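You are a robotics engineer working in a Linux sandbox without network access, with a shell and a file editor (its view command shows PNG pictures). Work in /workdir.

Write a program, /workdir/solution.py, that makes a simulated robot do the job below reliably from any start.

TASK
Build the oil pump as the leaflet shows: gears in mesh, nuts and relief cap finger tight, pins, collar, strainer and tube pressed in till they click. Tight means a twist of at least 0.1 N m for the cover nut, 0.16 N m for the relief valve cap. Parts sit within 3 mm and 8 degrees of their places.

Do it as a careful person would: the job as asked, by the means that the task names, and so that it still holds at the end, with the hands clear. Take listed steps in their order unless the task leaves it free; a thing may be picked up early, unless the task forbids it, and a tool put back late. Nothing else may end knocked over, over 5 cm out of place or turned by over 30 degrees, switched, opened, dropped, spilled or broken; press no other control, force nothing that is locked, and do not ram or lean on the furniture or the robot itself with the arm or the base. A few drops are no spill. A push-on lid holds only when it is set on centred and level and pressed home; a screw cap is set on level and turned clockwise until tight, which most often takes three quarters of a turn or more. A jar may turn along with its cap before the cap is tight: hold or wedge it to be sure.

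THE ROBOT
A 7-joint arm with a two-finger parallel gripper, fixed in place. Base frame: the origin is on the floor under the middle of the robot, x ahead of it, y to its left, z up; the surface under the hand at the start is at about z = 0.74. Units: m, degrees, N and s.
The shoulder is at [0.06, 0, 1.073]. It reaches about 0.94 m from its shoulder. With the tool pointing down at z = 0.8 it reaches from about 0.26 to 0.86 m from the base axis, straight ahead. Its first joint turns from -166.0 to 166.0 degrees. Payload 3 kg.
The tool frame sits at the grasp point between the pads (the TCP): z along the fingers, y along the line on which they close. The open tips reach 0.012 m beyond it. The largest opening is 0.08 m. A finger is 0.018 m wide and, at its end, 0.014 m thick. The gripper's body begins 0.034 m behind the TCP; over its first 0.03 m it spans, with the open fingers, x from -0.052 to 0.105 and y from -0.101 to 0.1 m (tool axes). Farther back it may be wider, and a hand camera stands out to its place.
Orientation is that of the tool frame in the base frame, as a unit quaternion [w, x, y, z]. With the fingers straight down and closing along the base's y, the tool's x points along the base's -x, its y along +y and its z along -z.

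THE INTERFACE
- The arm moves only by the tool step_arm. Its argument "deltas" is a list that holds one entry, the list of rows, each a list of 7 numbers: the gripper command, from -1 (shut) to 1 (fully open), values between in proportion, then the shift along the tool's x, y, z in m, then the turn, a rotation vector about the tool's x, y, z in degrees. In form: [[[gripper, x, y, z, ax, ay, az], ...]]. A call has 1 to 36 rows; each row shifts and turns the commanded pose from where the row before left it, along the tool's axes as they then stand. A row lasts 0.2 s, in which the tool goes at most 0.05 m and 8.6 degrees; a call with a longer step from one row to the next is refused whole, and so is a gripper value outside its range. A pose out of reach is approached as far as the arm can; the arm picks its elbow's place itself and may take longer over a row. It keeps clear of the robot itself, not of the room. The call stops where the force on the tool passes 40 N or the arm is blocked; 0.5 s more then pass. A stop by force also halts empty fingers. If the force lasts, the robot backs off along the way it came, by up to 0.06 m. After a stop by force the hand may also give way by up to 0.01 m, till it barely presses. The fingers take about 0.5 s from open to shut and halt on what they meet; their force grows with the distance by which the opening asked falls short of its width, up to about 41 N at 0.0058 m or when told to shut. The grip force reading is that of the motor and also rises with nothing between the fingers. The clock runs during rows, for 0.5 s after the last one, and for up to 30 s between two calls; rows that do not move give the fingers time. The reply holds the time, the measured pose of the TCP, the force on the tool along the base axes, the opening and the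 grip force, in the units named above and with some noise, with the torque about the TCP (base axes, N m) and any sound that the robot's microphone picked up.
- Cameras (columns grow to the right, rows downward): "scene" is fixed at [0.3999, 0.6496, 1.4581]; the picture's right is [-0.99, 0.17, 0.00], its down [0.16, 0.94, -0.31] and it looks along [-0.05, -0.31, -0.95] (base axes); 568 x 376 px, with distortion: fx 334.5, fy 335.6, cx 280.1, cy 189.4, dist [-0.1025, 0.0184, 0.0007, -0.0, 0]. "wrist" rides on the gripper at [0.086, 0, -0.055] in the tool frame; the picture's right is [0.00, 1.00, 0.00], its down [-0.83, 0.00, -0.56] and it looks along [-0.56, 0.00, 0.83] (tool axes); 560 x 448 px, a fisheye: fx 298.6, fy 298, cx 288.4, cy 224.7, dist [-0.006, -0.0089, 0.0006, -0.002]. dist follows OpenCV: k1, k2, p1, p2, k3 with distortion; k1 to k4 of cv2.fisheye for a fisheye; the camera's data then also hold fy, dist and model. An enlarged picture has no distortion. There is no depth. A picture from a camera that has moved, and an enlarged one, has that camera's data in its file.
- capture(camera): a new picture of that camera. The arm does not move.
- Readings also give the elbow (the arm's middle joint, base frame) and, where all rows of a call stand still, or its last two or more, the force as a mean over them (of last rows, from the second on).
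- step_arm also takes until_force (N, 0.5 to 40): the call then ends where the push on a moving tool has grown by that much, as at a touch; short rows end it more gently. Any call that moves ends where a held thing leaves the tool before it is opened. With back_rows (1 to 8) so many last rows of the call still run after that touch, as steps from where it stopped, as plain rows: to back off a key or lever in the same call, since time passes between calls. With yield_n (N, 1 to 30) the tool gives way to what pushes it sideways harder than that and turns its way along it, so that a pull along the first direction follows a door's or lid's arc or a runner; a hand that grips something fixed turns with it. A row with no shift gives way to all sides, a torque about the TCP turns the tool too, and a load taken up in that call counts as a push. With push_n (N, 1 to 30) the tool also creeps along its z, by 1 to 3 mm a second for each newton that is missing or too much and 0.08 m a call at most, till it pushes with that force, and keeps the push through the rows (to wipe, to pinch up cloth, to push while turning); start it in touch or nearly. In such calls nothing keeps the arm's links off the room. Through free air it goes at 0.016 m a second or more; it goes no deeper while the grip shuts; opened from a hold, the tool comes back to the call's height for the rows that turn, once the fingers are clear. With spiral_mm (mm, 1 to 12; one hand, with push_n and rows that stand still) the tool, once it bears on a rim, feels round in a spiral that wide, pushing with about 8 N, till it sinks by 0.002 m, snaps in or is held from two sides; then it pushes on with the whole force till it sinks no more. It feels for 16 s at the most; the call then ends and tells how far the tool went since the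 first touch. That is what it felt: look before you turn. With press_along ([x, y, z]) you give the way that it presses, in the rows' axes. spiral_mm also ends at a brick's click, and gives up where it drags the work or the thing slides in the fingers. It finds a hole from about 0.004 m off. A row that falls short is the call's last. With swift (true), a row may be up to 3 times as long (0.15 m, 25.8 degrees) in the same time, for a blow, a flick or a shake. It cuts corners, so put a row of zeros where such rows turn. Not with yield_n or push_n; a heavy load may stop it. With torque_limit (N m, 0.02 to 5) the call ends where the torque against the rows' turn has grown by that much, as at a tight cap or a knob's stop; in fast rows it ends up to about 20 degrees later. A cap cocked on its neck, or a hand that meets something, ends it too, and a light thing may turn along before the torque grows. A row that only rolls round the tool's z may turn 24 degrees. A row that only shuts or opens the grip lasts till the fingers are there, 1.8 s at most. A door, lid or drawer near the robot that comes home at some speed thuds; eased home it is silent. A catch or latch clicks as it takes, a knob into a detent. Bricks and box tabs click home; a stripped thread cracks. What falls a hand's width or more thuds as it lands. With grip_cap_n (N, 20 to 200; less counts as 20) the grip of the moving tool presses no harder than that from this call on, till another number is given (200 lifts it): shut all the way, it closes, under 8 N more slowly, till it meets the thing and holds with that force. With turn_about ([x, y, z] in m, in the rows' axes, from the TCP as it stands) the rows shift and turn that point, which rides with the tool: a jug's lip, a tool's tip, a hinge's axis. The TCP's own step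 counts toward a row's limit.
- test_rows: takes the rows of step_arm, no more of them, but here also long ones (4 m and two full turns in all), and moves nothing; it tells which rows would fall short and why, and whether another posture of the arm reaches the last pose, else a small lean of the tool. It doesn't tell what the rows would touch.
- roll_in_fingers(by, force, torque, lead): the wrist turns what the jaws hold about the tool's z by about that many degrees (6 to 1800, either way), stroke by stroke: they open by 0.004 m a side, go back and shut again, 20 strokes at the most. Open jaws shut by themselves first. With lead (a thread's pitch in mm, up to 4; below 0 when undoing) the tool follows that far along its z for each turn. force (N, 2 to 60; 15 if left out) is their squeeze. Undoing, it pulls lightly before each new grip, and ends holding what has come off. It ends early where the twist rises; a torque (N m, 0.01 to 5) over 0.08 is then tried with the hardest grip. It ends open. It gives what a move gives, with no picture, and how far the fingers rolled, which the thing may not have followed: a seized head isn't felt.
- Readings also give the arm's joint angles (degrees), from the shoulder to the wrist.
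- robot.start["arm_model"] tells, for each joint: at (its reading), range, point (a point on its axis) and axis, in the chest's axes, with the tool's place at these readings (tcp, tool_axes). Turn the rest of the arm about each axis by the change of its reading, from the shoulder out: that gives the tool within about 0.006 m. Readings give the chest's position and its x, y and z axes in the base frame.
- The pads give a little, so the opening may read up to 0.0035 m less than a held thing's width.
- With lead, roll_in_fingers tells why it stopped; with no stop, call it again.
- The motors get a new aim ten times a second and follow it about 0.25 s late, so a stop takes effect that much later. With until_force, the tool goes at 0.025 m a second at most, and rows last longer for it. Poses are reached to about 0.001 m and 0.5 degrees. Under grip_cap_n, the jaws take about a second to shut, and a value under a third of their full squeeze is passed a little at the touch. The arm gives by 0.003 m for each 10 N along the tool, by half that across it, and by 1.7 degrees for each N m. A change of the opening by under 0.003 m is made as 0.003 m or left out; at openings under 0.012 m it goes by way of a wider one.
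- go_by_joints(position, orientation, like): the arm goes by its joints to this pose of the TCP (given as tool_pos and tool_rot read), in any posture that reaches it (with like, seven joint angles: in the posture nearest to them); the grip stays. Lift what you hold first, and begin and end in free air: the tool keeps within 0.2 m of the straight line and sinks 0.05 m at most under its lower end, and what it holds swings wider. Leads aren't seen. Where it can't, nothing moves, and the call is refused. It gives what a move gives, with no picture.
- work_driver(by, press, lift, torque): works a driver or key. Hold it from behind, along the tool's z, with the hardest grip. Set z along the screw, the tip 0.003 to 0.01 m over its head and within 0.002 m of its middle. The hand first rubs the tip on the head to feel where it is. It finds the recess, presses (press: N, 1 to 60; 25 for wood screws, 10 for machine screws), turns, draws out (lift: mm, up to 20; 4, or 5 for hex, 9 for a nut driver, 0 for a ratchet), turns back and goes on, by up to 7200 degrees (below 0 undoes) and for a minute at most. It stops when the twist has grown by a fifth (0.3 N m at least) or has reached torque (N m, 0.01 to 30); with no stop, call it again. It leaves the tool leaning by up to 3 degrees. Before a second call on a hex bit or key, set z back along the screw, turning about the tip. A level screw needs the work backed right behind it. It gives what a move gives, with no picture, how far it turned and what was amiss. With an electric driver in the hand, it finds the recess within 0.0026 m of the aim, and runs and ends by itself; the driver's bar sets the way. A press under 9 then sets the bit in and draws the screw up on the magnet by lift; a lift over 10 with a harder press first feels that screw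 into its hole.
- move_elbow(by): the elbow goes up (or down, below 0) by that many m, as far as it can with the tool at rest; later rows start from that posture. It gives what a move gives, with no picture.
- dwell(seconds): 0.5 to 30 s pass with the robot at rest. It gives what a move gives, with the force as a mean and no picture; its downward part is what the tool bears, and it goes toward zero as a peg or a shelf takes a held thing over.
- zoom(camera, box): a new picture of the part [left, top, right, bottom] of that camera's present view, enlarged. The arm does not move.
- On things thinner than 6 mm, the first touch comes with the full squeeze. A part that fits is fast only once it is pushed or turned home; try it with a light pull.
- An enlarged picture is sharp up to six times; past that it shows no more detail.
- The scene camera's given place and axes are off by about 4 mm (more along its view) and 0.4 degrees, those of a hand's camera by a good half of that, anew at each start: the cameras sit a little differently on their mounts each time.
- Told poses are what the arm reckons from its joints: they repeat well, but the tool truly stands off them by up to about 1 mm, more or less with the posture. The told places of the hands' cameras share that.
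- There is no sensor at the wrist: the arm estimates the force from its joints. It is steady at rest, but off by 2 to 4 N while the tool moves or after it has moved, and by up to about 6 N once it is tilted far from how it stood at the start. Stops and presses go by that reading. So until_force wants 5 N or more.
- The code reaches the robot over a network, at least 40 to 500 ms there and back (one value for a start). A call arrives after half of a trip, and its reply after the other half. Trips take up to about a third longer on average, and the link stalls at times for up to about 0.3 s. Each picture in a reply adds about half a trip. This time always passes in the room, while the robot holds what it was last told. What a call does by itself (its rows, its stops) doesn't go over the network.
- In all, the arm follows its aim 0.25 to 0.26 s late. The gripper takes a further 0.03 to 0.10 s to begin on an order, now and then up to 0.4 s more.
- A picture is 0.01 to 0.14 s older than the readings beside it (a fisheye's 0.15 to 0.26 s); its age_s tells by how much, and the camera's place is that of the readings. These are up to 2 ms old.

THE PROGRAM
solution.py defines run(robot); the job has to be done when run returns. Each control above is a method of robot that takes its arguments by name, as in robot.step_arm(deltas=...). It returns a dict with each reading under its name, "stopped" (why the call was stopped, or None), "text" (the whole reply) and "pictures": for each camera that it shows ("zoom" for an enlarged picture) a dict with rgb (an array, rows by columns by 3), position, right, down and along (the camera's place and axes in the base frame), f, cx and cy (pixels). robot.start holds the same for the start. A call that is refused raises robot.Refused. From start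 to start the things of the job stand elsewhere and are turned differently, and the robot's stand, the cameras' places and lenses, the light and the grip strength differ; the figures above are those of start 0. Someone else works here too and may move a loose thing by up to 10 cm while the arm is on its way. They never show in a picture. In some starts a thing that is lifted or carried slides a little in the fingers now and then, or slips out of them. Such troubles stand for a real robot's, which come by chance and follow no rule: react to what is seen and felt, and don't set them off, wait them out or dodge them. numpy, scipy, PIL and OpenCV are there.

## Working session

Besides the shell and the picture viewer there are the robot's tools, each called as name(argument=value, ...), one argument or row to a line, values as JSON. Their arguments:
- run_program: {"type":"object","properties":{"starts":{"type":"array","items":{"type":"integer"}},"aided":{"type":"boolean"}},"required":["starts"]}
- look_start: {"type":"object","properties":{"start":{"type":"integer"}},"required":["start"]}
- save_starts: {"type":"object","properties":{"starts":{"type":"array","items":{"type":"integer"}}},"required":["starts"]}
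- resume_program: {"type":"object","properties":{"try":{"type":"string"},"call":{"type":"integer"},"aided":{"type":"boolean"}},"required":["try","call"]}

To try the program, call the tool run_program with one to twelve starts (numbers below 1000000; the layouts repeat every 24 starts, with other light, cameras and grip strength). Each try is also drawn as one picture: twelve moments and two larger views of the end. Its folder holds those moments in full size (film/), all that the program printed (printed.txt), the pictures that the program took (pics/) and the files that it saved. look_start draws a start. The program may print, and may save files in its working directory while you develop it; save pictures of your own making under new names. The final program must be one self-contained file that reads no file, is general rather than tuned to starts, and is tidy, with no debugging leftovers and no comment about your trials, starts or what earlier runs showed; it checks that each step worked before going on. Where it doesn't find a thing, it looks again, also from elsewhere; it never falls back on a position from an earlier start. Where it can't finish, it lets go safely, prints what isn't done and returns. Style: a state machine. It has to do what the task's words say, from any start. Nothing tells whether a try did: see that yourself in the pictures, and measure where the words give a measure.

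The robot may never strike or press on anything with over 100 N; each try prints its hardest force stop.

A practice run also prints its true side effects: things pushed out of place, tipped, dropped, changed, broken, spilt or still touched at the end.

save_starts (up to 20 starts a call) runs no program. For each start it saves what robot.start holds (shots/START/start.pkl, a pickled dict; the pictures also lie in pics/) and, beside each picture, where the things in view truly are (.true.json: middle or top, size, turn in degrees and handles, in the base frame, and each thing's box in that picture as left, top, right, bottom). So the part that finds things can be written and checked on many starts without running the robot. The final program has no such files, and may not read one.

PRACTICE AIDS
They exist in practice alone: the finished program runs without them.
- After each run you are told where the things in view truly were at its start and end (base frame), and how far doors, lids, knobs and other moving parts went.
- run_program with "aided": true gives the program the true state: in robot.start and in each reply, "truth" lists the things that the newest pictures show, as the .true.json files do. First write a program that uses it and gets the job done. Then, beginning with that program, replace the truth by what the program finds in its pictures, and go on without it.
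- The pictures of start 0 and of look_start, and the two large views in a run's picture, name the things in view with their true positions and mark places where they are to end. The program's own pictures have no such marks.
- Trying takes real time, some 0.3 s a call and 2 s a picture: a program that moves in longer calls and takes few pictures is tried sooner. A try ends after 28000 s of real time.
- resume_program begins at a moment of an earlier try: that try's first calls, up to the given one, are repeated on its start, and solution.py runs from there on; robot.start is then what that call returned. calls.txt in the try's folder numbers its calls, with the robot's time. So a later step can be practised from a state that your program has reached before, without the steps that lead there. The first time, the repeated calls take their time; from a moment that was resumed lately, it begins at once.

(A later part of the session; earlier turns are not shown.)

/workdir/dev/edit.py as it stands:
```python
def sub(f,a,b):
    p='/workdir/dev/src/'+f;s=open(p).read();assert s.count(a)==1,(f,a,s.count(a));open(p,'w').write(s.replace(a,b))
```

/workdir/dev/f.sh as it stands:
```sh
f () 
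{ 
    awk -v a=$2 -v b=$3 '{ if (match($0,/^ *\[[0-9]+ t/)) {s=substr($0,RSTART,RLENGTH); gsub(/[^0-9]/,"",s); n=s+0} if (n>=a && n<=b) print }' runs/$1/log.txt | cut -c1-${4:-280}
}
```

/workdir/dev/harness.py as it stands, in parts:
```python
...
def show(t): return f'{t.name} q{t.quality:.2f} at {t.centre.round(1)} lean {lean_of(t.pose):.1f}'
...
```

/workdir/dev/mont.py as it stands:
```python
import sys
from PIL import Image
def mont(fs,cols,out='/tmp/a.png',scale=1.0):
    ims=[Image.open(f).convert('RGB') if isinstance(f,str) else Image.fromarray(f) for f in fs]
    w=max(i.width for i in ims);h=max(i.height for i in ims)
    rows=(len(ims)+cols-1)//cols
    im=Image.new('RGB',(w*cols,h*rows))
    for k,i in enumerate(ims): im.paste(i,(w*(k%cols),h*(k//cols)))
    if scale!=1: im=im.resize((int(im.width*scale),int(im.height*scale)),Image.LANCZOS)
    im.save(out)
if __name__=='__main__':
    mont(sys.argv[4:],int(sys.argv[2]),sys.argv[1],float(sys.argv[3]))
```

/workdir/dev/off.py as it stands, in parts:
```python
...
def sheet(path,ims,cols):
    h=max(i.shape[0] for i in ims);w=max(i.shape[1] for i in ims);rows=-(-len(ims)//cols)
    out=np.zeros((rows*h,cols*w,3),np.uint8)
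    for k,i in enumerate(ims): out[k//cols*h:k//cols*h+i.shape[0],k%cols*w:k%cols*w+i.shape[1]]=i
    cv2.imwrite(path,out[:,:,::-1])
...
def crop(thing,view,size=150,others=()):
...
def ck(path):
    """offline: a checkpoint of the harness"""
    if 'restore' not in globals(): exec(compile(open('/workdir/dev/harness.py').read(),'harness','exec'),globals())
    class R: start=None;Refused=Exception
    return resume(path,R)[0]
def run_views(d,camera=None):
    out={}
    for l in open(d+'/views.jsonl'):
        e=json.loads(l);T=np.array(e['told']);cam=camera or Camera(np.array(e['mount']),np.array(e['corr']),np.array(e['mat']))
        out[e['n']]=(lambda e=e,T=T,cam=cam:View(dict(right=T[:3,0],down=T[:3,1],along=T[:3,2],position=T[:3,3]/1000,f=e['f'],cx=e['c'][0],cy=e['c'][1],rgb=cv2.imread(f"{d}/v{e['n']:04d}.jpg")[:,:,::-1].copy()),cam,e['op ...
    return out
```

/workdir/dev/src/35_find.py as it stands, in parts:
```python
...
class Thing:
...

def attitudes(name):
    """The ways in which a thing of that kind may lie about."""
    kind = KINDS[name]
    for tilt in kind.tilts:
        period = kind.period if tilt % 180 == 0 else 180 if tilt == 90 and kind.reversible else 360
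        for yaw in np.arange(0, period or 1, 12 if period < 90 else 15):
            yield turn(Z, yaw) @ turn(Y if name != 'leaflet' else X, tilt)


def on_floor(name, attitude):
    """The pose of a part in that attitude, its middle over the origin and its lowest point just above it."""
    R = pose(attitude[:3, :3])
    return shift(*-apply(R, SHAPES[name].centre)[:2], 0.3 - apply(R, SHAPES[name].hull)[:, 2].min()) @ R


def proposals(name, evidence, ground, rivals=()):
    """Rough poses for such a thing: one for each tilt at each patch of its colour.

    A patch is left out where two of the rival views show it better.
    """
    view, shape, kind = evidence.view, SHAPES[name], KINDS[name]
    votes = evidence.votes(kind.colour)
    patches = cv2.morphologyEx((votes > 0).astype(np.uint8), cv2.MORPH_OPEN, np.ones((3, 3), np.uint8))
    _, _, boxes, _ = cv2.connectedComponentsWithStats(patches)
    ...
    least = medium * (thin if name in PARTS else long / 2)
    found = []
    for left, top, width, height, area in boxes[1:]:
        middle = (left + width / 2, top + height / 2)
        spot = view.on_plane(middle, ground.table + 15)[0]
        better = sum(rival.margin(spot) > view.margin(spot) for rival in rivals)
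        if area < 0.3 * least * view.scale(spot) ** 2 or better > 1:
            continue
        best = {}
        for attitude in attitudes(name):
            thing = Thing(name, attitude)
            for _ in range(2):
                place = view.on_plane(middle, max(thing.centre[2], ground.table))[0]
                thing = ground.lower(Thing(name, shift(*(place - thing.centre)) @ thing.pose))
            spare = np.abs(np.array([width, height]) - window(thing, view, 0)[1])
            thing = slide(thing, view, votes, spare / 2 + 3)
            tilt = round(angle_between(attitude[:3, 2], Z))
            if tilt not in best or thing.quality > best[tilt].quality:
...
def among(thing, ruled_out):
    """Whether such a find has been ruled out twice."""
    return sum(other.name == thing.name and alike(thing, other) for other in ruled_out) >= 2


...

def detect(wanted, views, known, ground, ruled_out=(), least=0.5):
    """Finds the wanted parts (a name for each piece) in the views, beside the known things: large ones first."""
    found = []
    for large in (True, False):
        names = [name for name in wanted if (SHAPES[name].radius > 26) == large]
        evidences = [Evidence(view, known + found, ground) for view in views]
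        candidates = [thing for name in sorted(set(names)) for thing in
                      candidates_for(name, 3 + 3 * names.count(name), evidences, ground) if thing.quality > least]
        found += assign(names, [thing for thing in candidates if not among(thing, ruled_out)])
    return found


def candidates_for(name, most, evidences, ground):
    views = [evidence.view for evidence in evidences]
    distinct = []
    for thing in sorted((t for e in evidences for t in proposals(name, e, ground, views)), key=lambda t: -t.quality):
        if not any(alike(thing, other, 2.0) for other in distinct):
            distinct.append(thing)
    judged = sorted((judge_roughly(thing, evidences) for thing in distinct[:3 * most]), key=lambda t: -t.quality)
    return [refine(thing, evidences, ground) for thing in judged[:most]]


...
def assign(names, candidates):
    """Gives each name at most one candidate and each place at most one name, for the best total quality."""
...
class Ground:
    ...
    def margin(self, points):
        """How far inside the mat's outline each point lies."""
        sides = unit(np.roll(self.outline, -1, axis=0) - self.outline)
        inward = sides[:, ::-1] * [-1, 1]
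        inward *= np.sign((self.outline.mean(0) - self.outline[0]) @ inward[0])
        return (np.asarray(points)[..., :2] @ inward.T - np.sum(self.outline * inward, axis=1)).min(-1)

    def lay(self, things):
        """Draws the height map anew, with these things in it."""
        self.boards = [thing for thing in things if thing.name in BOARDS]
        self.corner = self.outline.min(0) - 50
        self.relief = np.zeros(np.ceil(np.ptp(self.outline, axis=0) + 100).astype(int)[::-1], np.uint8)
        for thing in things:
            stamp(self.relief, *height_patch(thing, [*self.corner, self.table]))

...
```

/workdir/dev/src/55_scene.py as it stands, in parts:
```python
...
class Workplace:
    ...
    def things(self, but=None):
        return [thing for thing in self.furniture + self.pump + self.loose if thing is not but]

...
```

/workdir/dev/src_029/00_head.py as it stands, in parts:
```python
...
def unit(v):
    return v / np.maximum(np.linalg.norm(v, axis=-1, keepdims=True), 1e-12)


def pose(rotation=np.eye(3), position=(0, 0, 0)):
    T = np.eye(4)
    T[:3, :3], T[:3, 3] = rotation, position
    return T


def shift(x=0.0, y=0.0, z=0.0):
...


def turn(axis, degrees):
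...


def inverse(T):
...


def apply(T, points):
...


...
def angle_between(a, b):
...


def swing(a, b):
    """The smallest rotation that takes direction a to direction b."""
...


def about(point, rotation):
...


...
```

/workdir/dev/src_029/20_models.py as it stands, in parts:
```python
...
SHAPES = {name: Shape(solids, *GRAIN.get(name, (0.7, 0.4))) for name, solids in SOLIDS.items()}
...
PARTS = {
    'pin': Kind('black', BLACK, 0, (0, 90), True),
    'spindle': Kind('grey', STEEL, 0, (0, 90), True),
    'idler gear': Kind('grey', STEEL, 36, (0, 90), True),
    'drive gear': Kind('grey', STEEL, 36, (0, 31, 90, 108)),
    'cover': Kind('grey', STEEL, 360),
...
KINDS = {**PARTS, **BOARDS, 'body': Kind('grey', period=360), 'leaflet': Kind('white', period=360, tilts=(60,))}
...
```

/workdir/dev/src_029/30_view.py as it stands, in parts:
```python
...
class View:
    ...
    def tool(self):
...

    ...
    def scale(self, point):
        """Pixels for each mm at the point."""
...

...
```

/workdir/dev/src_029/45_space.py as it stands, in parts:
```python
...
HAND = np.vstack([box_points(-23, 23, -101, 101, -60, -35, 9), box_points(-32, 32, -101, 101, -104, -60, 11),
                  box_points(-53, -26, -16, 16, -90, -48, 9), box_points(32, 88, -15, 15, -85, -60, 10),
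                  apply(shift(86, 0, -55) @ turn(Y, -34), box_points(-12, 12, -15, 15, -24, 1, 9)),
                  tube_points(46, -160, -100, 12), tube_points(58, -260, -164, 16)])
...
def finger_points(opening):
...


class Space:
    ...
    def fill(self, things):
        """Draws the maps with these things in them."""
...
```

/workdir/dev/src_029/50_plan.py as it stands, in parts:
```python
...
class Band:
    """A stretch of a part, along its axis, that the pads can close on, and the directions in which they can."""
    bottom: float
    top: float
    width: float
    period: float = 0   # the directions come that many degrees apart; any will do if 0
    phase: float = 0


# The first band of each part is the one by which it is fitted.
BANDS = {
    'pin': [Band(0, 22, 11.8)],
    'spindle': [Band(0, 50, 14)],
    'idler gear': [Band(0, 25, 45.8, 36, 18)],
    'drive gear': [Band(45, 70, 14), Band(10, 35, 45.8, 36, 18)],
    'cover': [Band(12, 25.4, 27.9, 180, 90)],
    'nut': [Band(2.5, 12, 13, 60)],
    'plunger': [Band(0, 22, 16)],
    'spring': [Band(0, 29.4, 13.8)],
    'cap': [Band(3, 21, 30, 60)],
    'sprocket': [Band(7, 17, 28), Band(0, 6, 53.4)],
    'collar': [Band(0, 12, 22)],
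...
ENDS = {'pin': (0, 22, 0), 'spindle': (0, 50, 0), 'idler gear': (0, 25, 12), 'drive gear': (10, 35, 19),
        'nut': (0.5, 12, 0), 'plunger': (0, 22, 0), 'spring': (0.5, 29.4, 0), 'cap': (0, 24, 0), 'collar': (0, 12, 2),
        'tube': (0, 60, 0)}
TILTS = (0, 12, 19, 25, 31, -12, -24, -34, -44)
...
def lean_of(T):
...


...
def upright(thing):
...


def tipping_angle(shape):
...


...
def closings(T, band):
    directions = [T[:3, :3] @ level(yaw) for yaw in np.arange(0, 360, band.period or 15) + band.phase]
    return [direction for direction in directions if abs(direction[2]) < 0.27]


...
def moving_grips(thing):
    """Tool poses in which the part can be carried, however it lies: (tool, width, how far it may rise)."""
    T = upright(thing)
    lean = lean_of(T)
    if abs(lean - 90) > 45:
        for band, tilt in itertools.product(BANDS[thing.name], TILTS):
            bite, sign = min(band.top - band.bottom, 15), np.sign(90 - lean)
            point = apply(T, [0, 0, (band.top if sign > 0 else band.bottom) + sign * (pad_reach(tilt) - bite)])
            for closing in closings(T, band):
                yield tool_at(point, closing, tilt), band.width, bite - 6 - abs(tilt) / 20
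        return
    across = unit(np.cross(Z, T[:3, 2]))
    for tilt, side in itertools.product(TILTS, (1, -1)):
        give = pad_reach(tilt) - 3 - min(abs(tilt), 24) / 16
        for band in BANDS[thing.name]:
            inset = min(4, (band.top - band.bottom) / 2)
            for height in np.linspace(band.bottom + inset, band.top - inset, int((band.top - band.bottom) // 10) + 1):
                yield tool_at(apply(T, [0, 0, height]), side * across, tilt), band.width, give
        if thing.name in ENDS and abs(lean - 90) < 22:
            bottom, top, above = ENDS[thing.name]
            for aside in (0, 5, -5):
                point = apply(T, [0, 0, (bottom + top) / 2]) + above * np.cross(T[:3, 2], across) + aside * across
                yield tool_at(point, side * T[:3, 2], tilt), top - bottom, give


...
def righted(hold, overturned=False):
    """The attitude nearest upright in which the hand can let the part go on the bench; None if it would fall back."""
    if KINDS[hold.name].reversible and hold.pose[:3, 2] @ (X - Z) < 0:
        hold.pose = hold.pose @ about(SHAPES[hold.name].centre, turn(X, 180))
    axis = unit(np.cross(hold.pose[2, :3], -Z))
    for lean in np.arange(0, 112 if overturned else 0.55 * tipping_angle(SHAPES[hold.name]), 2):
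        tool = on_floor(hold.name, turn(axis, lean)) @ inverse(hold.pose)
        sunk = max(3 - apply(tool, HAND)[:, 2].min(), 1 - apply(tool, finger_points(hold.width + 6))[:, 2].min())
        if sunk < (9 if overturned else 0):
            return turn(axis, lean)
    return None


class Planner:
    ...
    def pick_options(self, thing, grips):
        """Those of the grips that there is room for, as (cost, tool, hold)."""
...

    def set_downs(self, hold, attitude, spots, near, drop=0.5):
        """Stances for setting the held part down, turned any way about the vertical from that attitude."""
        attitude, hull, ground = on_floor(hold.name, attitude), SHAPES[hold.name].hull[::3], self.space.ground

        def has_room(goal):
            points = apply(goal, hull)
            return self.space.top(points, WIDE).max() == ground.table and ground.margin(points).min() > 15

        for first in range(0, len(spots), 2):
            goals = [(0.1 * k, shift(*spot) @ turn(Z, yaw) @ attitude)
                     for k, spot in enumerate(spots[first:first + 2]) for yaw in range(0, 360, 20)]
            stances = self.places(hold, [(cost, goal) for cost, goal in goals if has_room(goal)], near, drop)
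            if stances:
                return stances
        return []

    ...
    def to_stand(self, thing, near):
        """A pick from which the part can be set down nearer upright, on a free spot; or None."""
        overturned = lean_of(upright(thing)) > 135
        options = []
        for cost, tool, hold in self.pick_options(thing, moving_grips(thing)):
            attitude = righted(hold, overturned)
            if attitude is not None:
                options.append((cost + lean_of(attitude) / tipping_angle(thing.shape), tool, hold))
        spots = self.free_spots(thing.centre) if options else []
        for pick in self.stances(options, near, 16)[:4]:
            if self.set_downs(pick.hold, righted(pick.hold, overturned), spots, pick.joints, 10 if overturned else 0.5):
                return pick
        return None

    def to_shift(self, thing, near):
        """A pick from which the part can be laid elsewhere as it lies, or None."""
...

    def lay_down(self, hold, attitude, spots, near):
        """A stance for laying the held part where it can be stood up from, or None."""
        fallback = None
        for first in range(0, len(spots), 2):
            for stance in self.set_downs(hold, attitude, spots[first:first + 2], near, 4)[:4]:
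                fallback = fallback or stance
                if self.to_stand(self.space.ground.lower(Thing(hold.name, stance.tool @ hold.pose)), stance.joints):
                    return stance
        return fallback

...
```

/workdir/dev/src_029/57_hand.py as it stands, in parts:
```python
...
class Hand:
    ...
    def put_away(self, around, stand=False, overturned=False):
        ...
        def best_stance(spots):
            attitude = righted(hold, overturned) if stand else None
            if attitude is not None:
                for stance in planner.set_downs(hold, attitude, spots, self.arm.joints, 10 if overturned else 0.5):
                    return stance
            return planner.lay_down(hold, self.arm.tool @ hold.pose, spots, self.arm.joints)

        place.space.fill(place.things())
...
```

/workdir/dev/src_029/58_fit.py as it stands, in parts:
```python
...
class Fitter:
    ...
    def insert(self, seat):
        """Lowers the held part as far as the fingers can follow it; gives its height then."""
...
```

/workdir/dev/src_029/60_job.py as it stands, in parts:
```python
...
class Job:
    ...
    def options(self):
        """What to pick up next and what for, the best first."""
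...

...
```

```bash
cd /workdir; . dev/f.sh; f 030_start121 1435 1600 210 | grep -v "^      \|-> GRASP\|-> SET_DOWN" | sed -E "s/\{'foot_top.*//; s/centre in tool.*world/w/; s/joints \[.*//; s/cpu [0-9.]+//" | head -40
```

```text
[1435 t1762] step 12 check -> CHOOSE  
[1435 t1762] step 12 choose -> APPROACH  cap q0.83 at [ 29.2 645.  758.3] lean 18.3 STAND 
 sight cap q0.83 at [ 29.2 645.  758.3] lean 18.3 -> cap q0.89 at [ 29.5 645.2 758.3] lean 18.2 truth [ 30. 644. 757.] yaw -28.0 tilt 19 
 sight cap q0.83 at [ 29.5 645.2 758.3] lean 18.2 -> cap q0.91 at [ 30.2 644.7 758.3] lean 18.2 truth [ 30. 644. 757.] yaw -28.0 tilt 19 
 inspect cap support 0.9645610082557114 moved [-0.23 -0.02 -0.58] turned [ 1.23 -1.71  0.03] w [ 29.93 645.01 788.49] lean 19.1 truth [ 30. 644. 787.] yaw -28.0 tilt 19 {'
 inspect cap support 0.950736146831871 moved [ 0.06 -0.03 -0.07] turned [ 0.13 -0.03  0.16] w [  4.55 619.15 779.78] lean 0.0 truth [  4. 618. 778.] yaw -20.0 tilt 0 {'foo
[1458 t1788] step 12 set_down -> CHOOSE  
[1458 t1788] step 12 choose -> APPROACH  cap q1.00 at [  5.9 620.4 754.2] lean 0.1 FIT 
 sight cap q1.00 at [  5.9 620.4 754.2] lean 0.1 -> cap q0.97 at [  5.1 620.1 754.3] lean 0.3 truth [  6. 619. 752.] yaw -20.0 tilt 0 
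 inspect cap support 0.9409112298973336 moved [-0.3   0.04 -0.47] turned [-0.15 -0.75  0.04] w [  5.47 619.91 784.64] lean 0.5 truth [  6. 619. 782.] yaw -20.0 tilt 0 {'fo
[1469 t1800] step 12 grasp -> ALIGN  
NOTE dropped cap over bodyside [401. 457. 742.] from 898.0
[1476 t1811] step 12 recover -> SEARCH  
[1483 t1818] step 12 search -> CHOOSE  
[1483 t1818] step 12 choose -> APPROACH  cap q0.93 at [460.  439.1 757.9] lean 89.8 SHIFT 
 sight cap q0.93 at [460.  439.1 757.9] lean 89.8 -> cap q0.85 at [460.1 438.7 757.9] lean 89.7 truth [461. 438. 756.] yaw -73.0 tilt 90 
 inspect cap support 0.3743044167003556 moved [0.11 0.   0.16] turned [ 0.96  0.2  -0.53] w [459.66 438.38 788.53] lean 90.8 truth [462. 439. 786.] yaw -89.0 tilt 91 {'foot_t
 inspect cap support 0.39406015677354056 moved [-0.06 -0.13 -0.09] turned [ 0.16 -0.4   0.05] w [310.53 313.74 782.94] lean 90.9 truth [311. 315. 781.] yaw -28.0 tilt 91 {
[1503 t1849] step 12 set_down -> CHOOSE  
[1503 t1849] step 12 choose -> APPROACH  cap q1.00 at [309.9 313.6 758. ] lean 90.7 SHIFT 
 sight cap q1.00 at [309.9 313.6 758. ] lean 90.7 -> None truth [312. 324. 852.] yaw -179.0 tilt 92 
[1507 t1852] step 12 approach -> SEARCH  
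NOTE on body cap q0.15 at [441.6 558.7 810.4] lean 90.0  views [1523, 1526, 1529, 1532] truth [([389.0, 508.0, 976.0], 91)]
```

```bash
cd /workdir
cat > dev/t_rest.py <<'E'
"""every part in every resting attitude: is there a plan to stand it up?"""
exec(open('/workdir/dev/off.py').read())
job=ck('/workdir/runs/030_start120/ck_0968_s9.pkl');p=job.place;pl=p.planner;p.space.fill(p.furniture+p.pump)
from scipy.spatial import ConvexHull
def rests(name):
    sh=SHAPES[name];H=ConvexHull(sh.corners);w=sh.weight_point;out=[]
    for eq in H.equations:
        n=eq[:3];d=-(eq[3]+n@w);foot=w+d*n
        if (H.equations[:,:3]@foot+H.equations[:,3]).max()<1e-3:
            tilt=angle_between(-n,Z)
            if KINDS[name].reversible and tilt>91: continue
            if not any(abs(tilt-t)<3 for t,_ in out): out.append((tilt,swing(n,-Z)))
    return sorted(out,key=lambda o:o[0])
for name in sys.argv[1:] or PARTS:
    for tilt,R in rests(name):
        if tilt<3: continue
        res=[]
        for yaw in (0,60,130,200,280):
            t=Thing(name,shift(590,110,p.ground.table)@on_floor(name,turn(Z,yaw)@R));over=lean_of(upright(t))>135
            s=pl.to_stand(t,p.arm.joints)
            if s:
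                r=righted(s.hold,over);a=r[0] if isinstance(r,tuple) else r
                res.append(f"U w{s.hold.width:.0f} t{angle_between(s.tool[:3,2],-Z):.0f} l{lean_of(a):.0f}"+(f" d{r[1]:.0f}" if isinstance(r,tuple) else ''))
            else:
                s=pl.to_shift(t,p.arm.joints);res.append(f'shift w{s.hold.width:.0f}' if s else 'NONE')
        print(f'{name:10} tilt {tilt:3.0f} tip {tipping_angle(SHAPES[name]):.0f}',' | '.join(res),flush=True)
E
cd /tmp; time python3 /workdir/dev/t_rest.py
```

```text
pin        tilt  90 tip 23 U w12 t25 l10 | U w12 t25 l10 | U w12 t31 l4 | U w12 t25 l10 | U w12 t31 l4
spindle    tilt  90 tip 13 U w14 t12 l0 | U w14 t12 l0 | U w14 t12 l0 | U w14 t12 l0 | U w14 t12 l0
idler gear tilt  90 tip 61 U w46 t0 l26 | U w46 t0 l26 | U w46 t0 l26 | U w46 t0 l26 | U w46 t0 l26
drive gear tilt  32 tip 14 U w14 t0 l0 | U w14 t0 l0 | U w14 t0 l0 | U w14 t0 l0 | U w14 t0 l0
drive gear tilt  90 tip 14 U w14 t0 l0 | U w14 t0 l0 | U w14 t0 l0 | U w14 t0 l0 | U w14 t12 l0
drive gear tilt 109 tip 14 U w14 t19 l2 | U w14 t19 l2 | U w14 t19 l2 | U w14 t25 l0 | U w14 t44 l4
drive gear tilt 180 tip 14 U w46 t25 l88 | U w46 t25 l88 | U w46 t31 l82 | U w46 t31 l82 | U w46 t25 l88
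cover      tilt  90 tip 80 NONE | NONE | NONE | NONE | NONE
cover      tilt 180 tip 80 NONE | NONE | NONE | NONE | NONE
nut        tilt  98 tip 59 shift w12 | shift w12 | shift w12 | shift w12 | shift w12
nut        tilt 104 tip 59 shift w18 | shift w18 | shift w18 | shift w18 | shift w18
nut        tilt 133 tip 59 shift w18 | shift w18 | shift w18 | shift w18 | shift w18
nut        tilt 180 tip 59 NONE | NONE | NONE | NONE | NONE
plunger    tilt  90 tip 23 U w16 t25 l10 | U w16 t44 l10 | U w16 t44 l10 | U w16 t44 l10 | U w16 t44 l10
plunger    tilt 180 tip 23 U w16 t31 l94 | U w16 t31 l94 | U w16 t31 l94 | U w16 t31 l94 | U w16 t31 l94
spring     tilt  90 tip 25 U w14 t19 l10 | U w14 t25 l4 | U w14 t19 l8 | U w14 t19 l8 | U w14 t31 l0
cap        tilt  90 tip 47 shift w24 | shift w24 | shift w24 | shift w24 | shift w24
cap        tilt 180 tip 47 U w30 t19 l98 | U w30 t19 l98 | U w30 t19 l98 | U w30 t12 l104 | U w30 t12 l104
sprocket   tilt  90 tip 78 U w53 t12 l42 | U w53 t12 l42 | U w53 t0 l36 | U w53 t0 l36 | U w53 t12 l42
sprocket   tilt 180 tip 78 shift w53 | shift w53 | shift w53 | shift w53 | shift w53
collar     tilt  90 tip 60 U w22 t31 l30 | U w22 t31 l30 | U w22 t31 l30 | U w22 t31 l30 | U w22 t31 l30
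tube       tilt  93 tip 13 U w19 t44 l0 | U w19 t44 l0 | U w19 t12 l0 | U w19 t12 l0 | U w19 t12 l0
tube       tilt 180 tip 13 NONE | NONE | NONE | NONE | NONE
strainer   tilt  76 tip 9 U w56 t12 l0 | U w56 t12 l0 | U w56 t0 l0 | U w56 t0 l0 | U w56 t12 l0
strainer   tilt 180 tip 9 U w20 t19 l90 | U w20 t19 l90 | U w20 t19 l90 | U w20 t19 l90 | U w20 t19 l90
real	1m31.083s
user	1m29.514s
sys	0m0.208s
```

```bash
cd /workdir; python3 - <<'E'
import sys;sys.path.insert(0,'/workdir/dev')
from edit import sub
sub('50_plan.py','''    phase: float = 0


# The first band''','''    phase: float = 0
    fallen: bool = False    # whether it serves only while the part lies on its side or on its head


# The first band''')
sub('50_plan.py','''    period: float = 0   # the directions come''','''    period: float = 0       # the directions come''')
sub('50_plan.py',"""    'nut': [Band(2.5, 12, 13, 60)],""","""    'nut': [Band(2.5, 12, 13, 60), Band(0, 9, 18, fallen=True)],""")
sub('50_plan.py',"""    'cap': [Band(3, 21, 30, 60)],""","""    'cap': [Band(3, 21, 30, 60), Band(3, 21, 34, 60, 30, fallen=True)],""")
sub('50_plan.py',"""    'sprocket': [Band(7, 17, 28), Band(0, 6, 53.4)],""","""    'sprocket': [Band(7, 17, 28), Band(0, 6, 53.4), Band(0, 12, 53.4, fallen=True)],""")
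sub('50_plan.py',"""'cap': (0, 24, 0),""","""'cap': (0, 24, 8),""")
sub('50_plan.py','''    lean = lean_of(T)
    if abs(lean - 90) > 45:
        for band, tilt in itertools.product(BANDS[thing.name], TILTS):''','''    lean = lean_of(T)
    bands = [band for band in BANDS[thing.name] if lean > 45 or not band.fallen]
    if abs(lean - 90) > 45:
        for band, tilt in itertools.product(bands, TILTS):''')
sub('50_plan.py','''        for band in BANDS[thing.name]:
            inset''','''        for band in bands:
            inset''')
sub('50_plan.py','''    """The attitude nearest upright in which the hand can let the part go on the bench; None if it would fall back."""
    if KINDS[hold.name].reversible and hold.pose[:3, 2] @ (X - Z) < 0:
        hold.pose = hold.pose @ about(SHAPES[hold.name].centre, turn(X, 180))
    axis = unit(np.cross(hold.pose[2, :3], -Z))
    for lean in np.arange(0, 112 if overturned else 0.55 * tipping_angle(SHAPES[hold.name]), 2):
        tool = on_floor(hold.name, turn(axis, lean)) @ inverse(hold.pose)
        sunk = max(3 - apply(tool, HAND)[:, 2].min(), 1 - apply(tool, finger_points(hold.width + 6))[:, 2].min())
        if sunk < (9 if overturned else 0):
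            return turn(axis, lean)
    return None
''','''    """The attitude nearest upright in which the hand can let the part go, and how far over the bench at the most.

    None if the part would fall back. Only a squat or overturned part is let go short of the bench.
    """
    if KINDS[hold.name].reversible and hold.pose[:3, 2] @ (X - Z) < 0:
        hold.pose = hold.pose @ about(SHAPES[hold.name].centre, turn(X, 180))
    axis, tipping = unit(np.cross(hold.pose[2, :3], -Z)), tipping_angle(SHAPES[hold.name])
    gaps = (9,) if overturned else (0, 6) if tipping > 45 else (0,)
    for gap, lean in itertools.product(gaps, np.arange(0, 112 if overturned else 0.55 * tipping, 2)):
        tool = on_floor(hold.name, turn(axis, lean)) @ inverse(hold.pose)
        sunk = max(3 - apply(tool, HAND)[:, 2].min(), 1 - apply(tool, finger_points(hold.width + 6))[:, 2].min())
        if sunk < gap:
            return turn(axis, lean), gap + 0.5
    return None
''')
sub('50_plan.py','''    def set_downs(self, hold, attitude, spots, near, drop=0.5):
        """Stances for setting the held part down, turned any way about the vertical from that attitude."""''','''    def set_downs(self, hold, attitude, gap, spots, near):
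        """Stances for setting the held part down within gap mm, turned any way about the vertical from the attitude."""''')
sub('50_plan.py','''if has_room(goal)], near, drop)''','''if has_room(goal)], near, gap)''')
sub('50_plan.py','''            attitude = righted(hold, overturned)
            if attitude is not None:
                options.append((cost + lean_of(attitude) / tipping_angle(thing.shape), tool, hold))
''','''            release = righted(hold, overturned)
            if release:
                attitude, gap = release
                options.append((cost + lean_of(attitude) / tipping_angle(thing.shape) + gap / 6, tool, hold))
''')
sub('50_plan.py','''            if self.set_downs(pick.hold, righted(pick.hold, overturned), spots, pick.joints, 10 if overturned else 0.5):''','''            if self.set_downs(pick.hold, *righted(pick.hold, overturned), spots, pick.joints):''')
sub('50_plan.py','''self.set_downs(hold, attitude, spots[first:first + 2], near, 4)[:4]''','''self.set_downs(hold, attitude, 4, spots[first:first + 2], near)[:4]''')
sub('57_hand.py','''            attitude = righted(hold, overturned) if stand else None
            if attitude is not None:
                for stance in planner.set_downs(hold, attitude, spots, self.arm.joints, 10 if overturned else 0.5):
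                    return stance
            return planner.lay_down(hold, self.arm.tool @ hold.pose, spots, self.arm.joints)
''','''            release = stand and righted(hold, overturned)
            stances = planner.set_downs(hold, *release, spots, self.arm.joints) if release else []
            return stances[0] if stances else planner.lay_down(hold, self.arm.tool @ hold.pose, spots, self.arm.joints)
''')
E
awk 'length>120' dev/src/*.py; cd /tmp;  python3 /workdir/dev/t_rest.py nut cap sprocket collar 'idler gear' plunger
```

```text
nut        tilt  98 tip 59 U w18 t19 l28 d6 | U w18 t34 l30 d6 | U w18 t34 l30 d6 | U w18 t34 l30 d6 | U w18 t19 l28 d6
nut        tilt 104 tip 59 U w18 t19 l32 d6 | U w18 t19 l32 d6 | U w18 t44 l28 d6 | U w18 t44 l28 d6 | U w18 t44 l28 d6
nut        tilt 133 tip 59 shift w18 | shift w18 | shift w18 | shift w18 | shift w18
nut        tilt 180 tip 59 U w18 t19 l104 d10 | U w18 t19 l104 d10 | U w18 t19 l104 d10 | U w18 t12 l110 d10 | U w18 t19 l104 d10
cap        tilt  90 tip 47 U w34 t44 l10 d0 | U w34 t12 l20 d0 | U w34 t19 l14 d0 | U w34 t44 l10 d0 | U w34 t44 l10 d0
cap        tilt 180 tip 47 U w30 t19 l98 d10 | U w30 t19 l98 d10 | U w30 t19 l98 d10 | U w30 t12 l104 d10 | U w30 t12 l104 d10
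sprocket   tilt  90 tip 78 U w53 t12 l40 d0 | U w53 t12 l42 d0 | U w53 t0 l32 d0 | U w53 t0 l32 d0 | U w53 t12 l40 d0
sprocket   tilt 180 tip 78 U w53 t12 l98 d10 | U w53 t12 l98 d10 | U w53 t12 l98 d10 | U w53 t12 l98 d10 | U w53 t12 l98 d10
collar     tilt  90 tip 60 U w22 t31 l30 d0 | U w22 t12 l24 d6 | U w22 t12 l24 d6 | U w22 t31 l30 d0 | U w22 t12 l24 d6
idler gear tilt  90 tip 61 U w46 t0 l26 d0 | U w46 t0 l26 d0 | U w46 t0 l26 d0 | U w46 t0 l26 d0 | U w46 t0 l26 d0
plunger    tilt  90 tip 23 U w16 t25 l10 d0 | U w16 t44 l10 d0 | U w16 t44 l10 d0 | U w16 t44 l10 d0 | U w16 t44 l10 d0
plunger    tilt 180 tip 23 U w16 t31 l94 d10 | U w16 t31 l94 d10 | U w16 t31 l94 d10 | U w16 t31 l94 d10 | U w16 t31 l94 d10
```

```bash
cd /tmp; cat > t12.py <<'E'
exec(open('/workdir/dev/off.py').read())
job=ck('/workdir/runs/030_start120/ck_0968_s9.pkl');p=job.place;pl=p.planner;p.space.fill(p.furniture+p.pump)
for name,tilt in (('sprocket',180),('nut',180),('nut',104),('cap',180),('nut',133)):
    t=Thing(name,shift(590,110,p.ground.table)@on_floor(name,turn(Y,tilt)));S=set()
    for c,T,h in pl.pick_options(t,moving_grips(t)):
        r=righted(h,tilt>135);S.add((round(angle_between(T[:3,2],-Z)*np.sign(T[2,0])),round(T[2,3]-p.ground.table),r and round(lean_of(r[0])),round(c,2)))
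    print(name,tilt,sorted(S,key=lambda s:s[0]))
E
python3 t12.py
```

```text
sprocket 180 [(-31, 20, 80, np.float64(0.53)), (-25, 20, 86, np.float64(0.43)), (-19, 20, 92, np.float64(0.33)), (-12, 19, 98, np.float64(0.21)), (0, 23, None, np.float64(0.0)), (0, 17, None, np.float64(0.0)), (12, 19, None, np.float64(0.21)), (24, 20, None, np.float64(0.41)), (34, 20, 100, np.float64(0.58)), (44, 20, 92, np.float64(0.75))]
nut 180 [(-31, 19, 94, np.float64(0.61)), (-31, 18, 94, np.float64(0.53)), (-25, 18, 100, np.float64(0.43)), (-19, 18, 104, np.float64(0.33)), (-19, 18, 106, np.float64(0.33)), (-12, 17, None, np.float64(0.21)), (-12, 17, 110, np.float64(0.21)), (0, 15, None, np.float64(0.0)), (12, 17, None, np.float64(0.21)), (24, 18, None, np.float64(0.41)), (34, 18, 110, np.float64(0.58)), (44, 18, 100, np.float64(0.75))]
nut 104 [(-31, 16, 24, np.float64(0.86)), (-31, 16, None, np.float64(0.88)), (-25, 16, 28, np.float64(0.73)), (-25, 16, None, np.float64(0.76)), (-19, 15, 32, np.float64(0.6)), (-19, 15, None, np.float64(0.62)), (-12, 15, None, np.float64(0.44)), (-12, 15, None, np.float64(0.45)), (0, 13, None, np.float64(0.13)), (12, 15, None, np.float64(0.45)), (12, 15, None, np.float64(0.44)), (24, 16, None, np.float64(0.73)), (24, 16, None, np.float64(0.71)), (34, 16, None, np.float64(0.92)), (34, 16, None, np.float64(0.94)), (44, 16, None, np.float64(1.13)), (44, 16, 28, np.float64(1.1))]
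cap 180 [(-31, 21, 88, np.float64(0.53)), (-31, 21, 90, np.float64(0.53)), (-25, 21, 92, np.float64(0.43)), (-25, 21, 94, np.float64(0.43)), (-19, 21, 98, np.float64(0.33)), (-19, 21, 100, np.float64(0.33)), (-19, 21, 100, np.float64(0.32)), (-19, 21, 98, np.float64(0.32)), (-12, 20, 104, np.float64(0.21)), (-12, 20, 104, np.float64(0.2)), (-12, 20, 106, np.float64(0.21)), (-12, 20, 106, np.float64(0.2)), (0, 18, None, np.float64(0.0)), (12, 20, None, np.float64(0.21)), (12, 20, None, np.float64(0.2)), (24, 21, None, np.float64(0.41)), (34, 21, 104, np.float64(0.58)), (34, 21, 106, np.float64(0.58)), (44, 21, 96, np.float64(0.75))]
nut 133 [(-31, 16, None, np.float64(0.75)), (-31, 16, None, np.float64(0.77)), (-25, 16, None, np.float64(0.64)), (-25, 16, None, np.float64(0.62)), (-19, 15, None, np.float64(0.49)), (-19, 15, None, np.float64(0.5)), (-12, 15, None, np.float64(0.32)), (-12, 15, None, np.float64(0.33)), (0, 13, None, np.float64(0.02)), (12, 15, None, np.float64(0.32)), (12, 15, None, np.float64(0.33)), (24, 16, None, np.float64(0.62)), (24, 16, None, np.float64(0.6)), (34, 16, None, np.float64(0.83)), (34, 16, None, np.float64(0.81)), (44, 16, None, np.float64(1.01)), (44, 16, None, np.float64(0.99))]
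```

```bash
cd /workdir; python3 - <<'E'
import sys;sys.path.insert(0,'/workdir/dev')
from edit import sub
sub('50_plan.py','gaps = (9,) if overturned','gaps = (14,) if overturned')
sub('50_plan.py','''                options.append((cost + lean_of(attitude) / tipping_angle(thing.shape) + gap / 6, tool, hold))
''','''                options.append((cost + lean_of(attitude) / min(tipping_angle(thing.shape), 30) + gap / 3, tool, hold))
''')
E
cd /tmp; python3 /workdir/dev/t_rest.py nut cap sprocket collar 'idler gear' plunger; cd /workdir/runs; grep -A3 "dropped idler" 030_start124/log.txt | cut -c1-150;  grep -A3 "dropped cover" 030_start126/log.txt | cut -c1-150; grep -A2 "dropped nut" 030_start130/log.txt | cut -c1-150; ls 030_start124/ck* 030_start126/ck* 030_start130/ck* | tr '\n' ' '
```

```text
nut        tilt  98 tip 59 U w18 t19 l28 d6 | U w18 t44 l22 d6 | U w18 t44 l22 d6 | U w18 t44 l22 d6 | U w18 t19 l28 d6
nut        tilt 104 tip 59 U w18 t19 l32 d6 | U w18 t19 l32 d6 | U w18 t44 l28 d6 | U w18 t44 l28 d6 | U w18 t44 l28 d6
nut        tilt 133 tip 59 shift w18 | shift w18 | shift w18 | shift w18 | shift w18
nut        tilt 180 tip 59 U w18 t31 l90 d14 | U w18 t31 l90 d14 | U w18 t31 l90 d14 | U w18 t31 l90 d14 | U w18 t31 l90 d14
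cap        tilt  90 tip 47 U w34 t44 l10 d0 | U w34 t12 l20 d0 | U w34 t19 l14 d0 | U w34 t44 l10 d0 | U w34 t44 l10 d0
cap        tilt 180 tip 47 U w30 t25 l90 d14 | U w30 t31 l82 d14 | U w30 t25 l88 d14 | U w30 t31 l82 d14 | U w34 t31 l84 d14
sprocket   tilt  90 tip 78 U w53 t44 l14 d0 | U w53 t44 l14 d0 | U w53 t19 l18 d0 | U w53 t19 l18 d0 | U w53 t44 l14 d0
sprocket   tilt 180 tip 78 U w53 t31 l76 d14 | U w53 t31 l76 d14 | U w53 t31 l76 d14 | U w53 t31 l76 d14 | U w53 t31 l76 d14
collar     tilt  90 tip 60 U w22 t31 l30 d0 | U w22 t31 l30 d0 | U w22 t31 l30 d0 | U w22 t31 l30 d0 | U w22 t31 l30 d0
idler gear tilt  90 tip 61 U w46 t19 l10 d0 | U w46 t19 l10 d0 | U w46 t31 l2 d0 | U w46 t19 l10 d0 | U w46 t12 l16 d0
plunger    tilt  90 tip 23 U w16 t25 l10 d0 | U w16 t44 l10 d0 | U w16 t44 l10 d0 | U w16 t44 l10 d0 | U w16 t44 l10 d0
plunger    tilt 180 tip 23 U w16 t31 l90 d14 | U w16 t31 l90 d14 | U w16 t31 l90 d14 | U w16 t31 l90 d14 | U w16 t31 l90 d14
NOTE dropped idler gear over nut [251. 361. 747.] from 869.0
[339 t529] step 3 recover -> SEARCH cpu 0.0 
NOTE on body idler gear q0.10 at [321.8 457.1 817.4] lean 86.3 cpu 4 views [355, 358, 361, 364] truth [([251.0, 366.0, 761.0], 26)]
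NOTE on body nut q0.23 at [406.1 425.1 802.6] lean 5.2 cpu 3 views [355, 358, 361, 364] truth [([252.0, 354.0, 746.0], 0)]
NOTE dropped cover over bodyside [372. 521. 742.] from 908.0
[446 t597] step 5 recover -> SEARCH cpu 0.0 
NOTE on body cover q0.06 at [357.1 441.9 823.3] lean 3.8 cpu 5 views [462, 465, 468, 471] truth [([397.0, 536.0, 784.0], 64)]
[570 t764] step 5 search -> FINISH cpu 58.7 
NOTE dropped nut over nut [712. 130. 747.] from 851.0
[631 t803] step 6 recover -> SEARCH cpu 0.0 
NOTE on body nut q0.22 at [458.6 374.8 803.8] lean 8.1 cpu 5 views [647, 650, 653, 656] truth [([714.0, 127.0, 758.0], 0)]
030_start124/ck_0065_s0.pkl 030_start124/ck_0105_drop0.pkl 030_start124/ck_0161_s1.pkl 030_start124/ck_0238_s2.pkl 030_start124/ck_0279_drop2.pkl 030_start124/ck_0321_s3.pkl 030_start124/ck_0337_drop3.pkl 030_start124/ck_0475_s4.pkl 030_start124/ck_0491_drop4.pkl 030_start124/ck_0558_s5.pkl 030_start124/ck_0583_s6.pkl 030_start124/ck_0696_s7.pkl 030_start124/ck_0722_s8.pkl 030_start124/ck_0747_s9.pkl 030_start124/ck_1258_s10.pkl 030_start124/ck_1286_s11.pkl 030_start124/ck_1303_drop11.pkl 030_start124/ck_1359_s12.pkl 030_start124/ck_1376_drop12.pkl 030_start124/ck_1409_s13.pkl 030_start124/ck_1425_drop13.pkl 030_start124/ck_1461_s14.pkl 030_start124/ck_1477_drop14.pkl 030_start124/ck_1521_s15.pkl 030_start124/ck_1580_drop15.pkl 030_start124/ck_1641_s16.pkl 030_start124/ck_1679_drop16.pkl 030_start124/ck_1746_s17.pkl 030_start126/ck_0065_s0.pkl 030_start126/ck_0106_drop0.pkl 030_start126/ck_0142_s1.pkl 030_start126/ck_0201_drop1.pkl 030_start126/ck_0245_s2.pkl 030_start126/ck_0287_drop2.pkl 030_start126/ck_0354_s3.pkl 030_start126/ck_0401_s4.pkl 030_start126/ck_0427_s5.pkl 030_start126/ck_0444_drop5.pkl 030_start130/ck_0065_s0.pkl 030_start130/ck_0102_drop0.pkl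 030_start130/ck_0168_s1.pkl 030_start130/ck_0229_drop1.pkl 030_start130/ck_0306_s2.pkl 030_start130/ck_0349_drop2.pkl 030_start130/ck_0419_s3.pkl 030_start130/ck_0466_s4.pkl 030_start130/ck_0506_drop4.pkl 030_start130/ck_0540_s5.pkl 030_start130/ck_0558_drop5.pkl 030_start130/ck_0613_s6.pkl 030_start130/ck_0629_drop6.pkl 030_start130/ck_0922_s7.pkl 030_start130/ck_0947_s8.pkl 030_start130/ck_3925_s9.pkl 030_start130/ck_4177_s10.pkl 030_start130/ck_4192_drop10.pkl 030_start130/ck_4248_s11.pkl 030_start130/ck_4264_drop11.pkl 030_start130/ck_4320_s12.pkl 030_start130/ck_4360_drop12.pkl 030_start130/ck_4414_s13.pkl 030_start130/ck_4430_drop13.pkl 030_start130/ck_4467_s14.pkl 030_start130/ck_4525_s15.pkl 030_start130/ck_4565_drop15.pkl 030_start130/ck_4630_s16.pkl 030_start130/ck_4689_s17.pkl 
```

```bash
cd /workdir/runs; python3 ../dev/mont.py /tmp/m.png 3 0.7 030_start124/v0343.jpg 030_start124/v0346.jpg 030_start126/v0450.jpg 030_start126/v0453.jpg 030_start130/v0635.jpg 030_start130/v0638.jpg; . ../dev/f.sh; cd ..; f 030_start130 1060 1200 180 | grep -v "^      [a-z]* .*q" | cut -c1-170 | head -20
```

```text
[1117 t1375] step 8 search -> CHOOSE cpu 11.0 
      missing ['nut']
[1117 t1375] step 8 choose -> APPROACH cpu 0.0 nut q0.59 at [714.  131.  746.7] lean 0.2 FIT joints [ 11.  47.  -0.  97.   0.  36. -83.]
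 sight nut q0.59 at [714.  131.  746.7] lean 0.2 -> None truth [715. 130. 746.] yaw -44.0 tilt 0 {'foot_top_z': [0.74, 0.752]}
[1120 t1380] step 8 approach -> SEARCH cpu 0.3 
NOTE on body nut q0.24 at [458.  374.  799.1] lean 170.6 cpu 4 views [1136, 1139, 1142, 1145] truth [([715.0, 130.0, 758.0], 0)]
```

View /tmp/m.png

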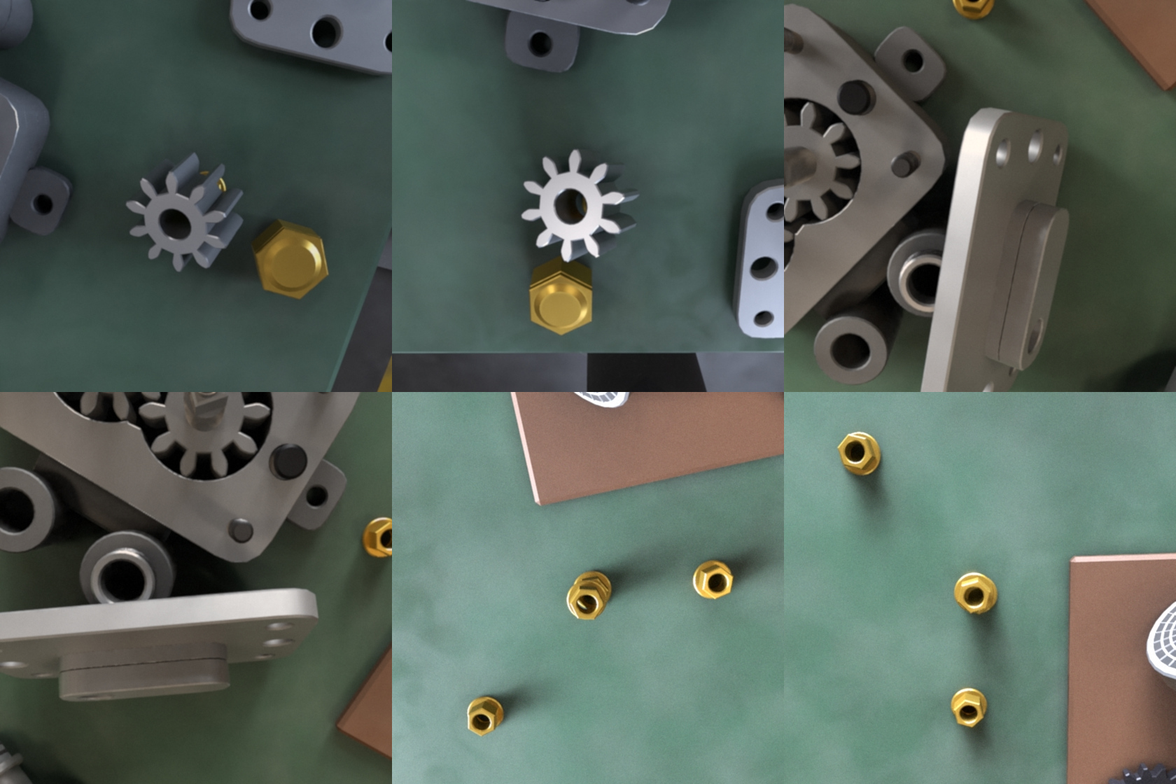

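```bash
cd /workdir; python3 - <<'E'
import sys;sys.path.insert(0,'/workdir/dev')
from edit import sub
sub('50_plan.py','''    fallen: bool = False    # whether it serves only while the part lies on its side or on its head
''','''    least_lean: float = 0   # it serves only while the part leans that much or more
''')
sub('50_plan.py',"Band(0, 9, 18, fallen=True)","Band(0, 9, 18, least_lean=45)")
sub('50_plan.py',"Band(3, 21, 34, 60, 30, fallen=True)","Band(3, 21, 34, 60, 30, least_lean=45)")
sub('50_plan.py',"Band(0, 12, 53.4, fallen=True)","Band(0, 12, 53.4, least_lean=135)")
sub('50_plan.py',"[Band(12, 25.4, 27.9, 180, 90)],","[Band(12, 25.4, 27.9, 180, 90), Band(12, 25.4, 68.4, 180, least_lean=12)],")
sub('50_plan.py',"if lean > 45 or not band.fallen]","if lean >= band.least_lean]")
sub('50_plan.py','''    return [direction for direction in directions if abs(direction[2]) < 0.27]''','''    slope = max(0.27, min(abs(direction[2]) for direction in directions))
    return [direction for direction in directions if abs(direction[2]) <= slope]''')
sub('35_find.py','''def attitudes(name):
    """The ways in which a thing of that kind may lie about."""
    kind = KINDS[name]
    for tilt in kind.tilts:
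        period = kind.period if tilt % 180 == 0 else 180 if tilt == 90 and kind.reversible else 360
        for yaw in np.arange(0, period or 1, 12 if period < 90 else 15):
            yield turn(Z, yaw) @ turn(Y if name != 'leaflet' else X, tilt)
''','''def attitudes(name):
    """The ways in which a thing of that kind may lie about."""
    kind = KINDS[name]
    for tilt in kind.tilts:
        period = kind.period if tilt % 180 == 0 else 180 if tilt == 90 and kind.reversible else 360
        for yaw in np.arange(0, period or 1, 12 if period < 90 else 15):
            yield turn(Z, yaw) @ turn(Y if name != 'leaflet' else X, tilt)


def leanings(name):
    """The ways in which a part may lean on something."""
    kind = KINDS[name]
    tilts = range(15, 90 if kind.reversible or name == 'cover' else 180, 15)
    spins = range(0, 180, 30) if name == 'cover' else [0]
    return (turn(Z, yaw) @ turn(Y, tilt) @ turn(Z, spin) for tilt in tilts for yaw in range(0, 360, 20) for spin in spins)
''')
sub('35_find.py','def proposals(name, evidence, ground, rivals=()):','def proposals(name, evidence, ground, rivals=(), ways=attitudes):')
sub('35_find.py','''        best = {}
        for attitude in attitudes(name):''','''        best = {}
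        for attitude in ways(name):''')
sub('35_find.py','def detect(wanted, views, known, ground, ruled_out=(), least=0.5):','def detect(wanted, views, known, ground, ruled_out=(), least=0.5, ways=attitudes):')
sub('35_find.py','''        candidates = [thing for name in sorted(set(names)) for thing in
                      candidates_for(name, 3 + 3 * names.count(name), evidences, ground) if thing.quality > least]
        found += assign(names, [thing for thing in candidates if not among(thing, ruled_out)])
''','''        candidates = [thing for name, count in sorted(Counter(names).items())
                      for thing in candidates_for(name, 3 + 3 * count, evidences, ground, ways)]
        found += assign(names, [thing for thing in candidates if thing.quality > least and not among(thing, ruled_out)])
''')
sub('35_find.py','''def candidates_for(name, most, evidences, ground):
    views = [evidence.view for evidence in evidences]
    distinct = []
    for thing in sorted((t for e in evidences for t in proposals(name, e, ground, views)), key=lambda t: -t.quality):
''','''def candidates_for(name, most, evidences, ground, ways):
    views = [evidence.view for evidence in evidences]
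    rough, distinct = [t for e in evidences for t in proposals(name, e, ground, views, ways)], []
    for thing in sorted(rough, key=lambda t: -t.quality):
''')
E
cat > /tmp/t13.py <<'E'
exec(open('/workdir/dev/off.py').read())
ims=[]
for r,c,name,sets in (('030_start124','ck_0337_drop3','idler gear',([343,346,349,352],range(420,446))),('030_start126','ck_0444_drop5','cover',([450,453,456,459],[462,465,468,471],range(528,571)))):
    d='/workdir/runs/'+r;job=ck(f'{d}/{c}.pkl');p=job.place;p.hold=None;p.ground.lay(p.ground.boards+p.pump)
    V=run_views(d,job.arm.camera)
    for ks in sets:
        vs=[V[k]() for k in ks if k in V];t0=time.time()
        F=detect([name],vs,p.things(),p.ground,least=0.1,ways=leanings);print(name,len(vs),[show(t) for t in F],f'{time.time()-t0:.0f}s',flush=True)
        for t in F:
            ims.append(crop(t,max(vs,key=lambda v:v.margin(t.centre)*v.scale(t.centre)**2),260));p.space.fill(p.things())
            s=p.planner.to_stand(t,p.arm.joints);print('   stand',s and (s.hold.width,round(angle_between(s.tool[:3,2],-Z)),round(lean_of(righted(s.hold)[0]))),'shift',bool(p.planner.to_shift(t,p.arm.joints)))
sheet('/tmp/m.png',ims,5)
E
cd /tmp; python3 t13.py
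```

```text
idler gear 4 ['idler gear q0.57 at [250.7 367.2 762.4] lean 25.6'] 2s
   stand (45.8, 7, 0) shift True
idler gear 9 ['idler gear q0.59 at [250.7 366.6 763.1] lean 25.7'] 3s
   stand (45.8, 5, 0) shift True
cover 4 ['cover q0.70 at [398.8 535.  787.2] lean 63.0'] 21s
   stand (68.4, 24, 2) shift True
cover 4 ['cover q0.60 at [398.4 534.9 787.4] lean 61.4'] 25s
   stand (68.4, 24, 0) shift True
cover 15 ['cover q0.69 at [399.1 534.8 785.5] lean 62.3'] 32s
   stand (68.4, 24, 2) shift True
```

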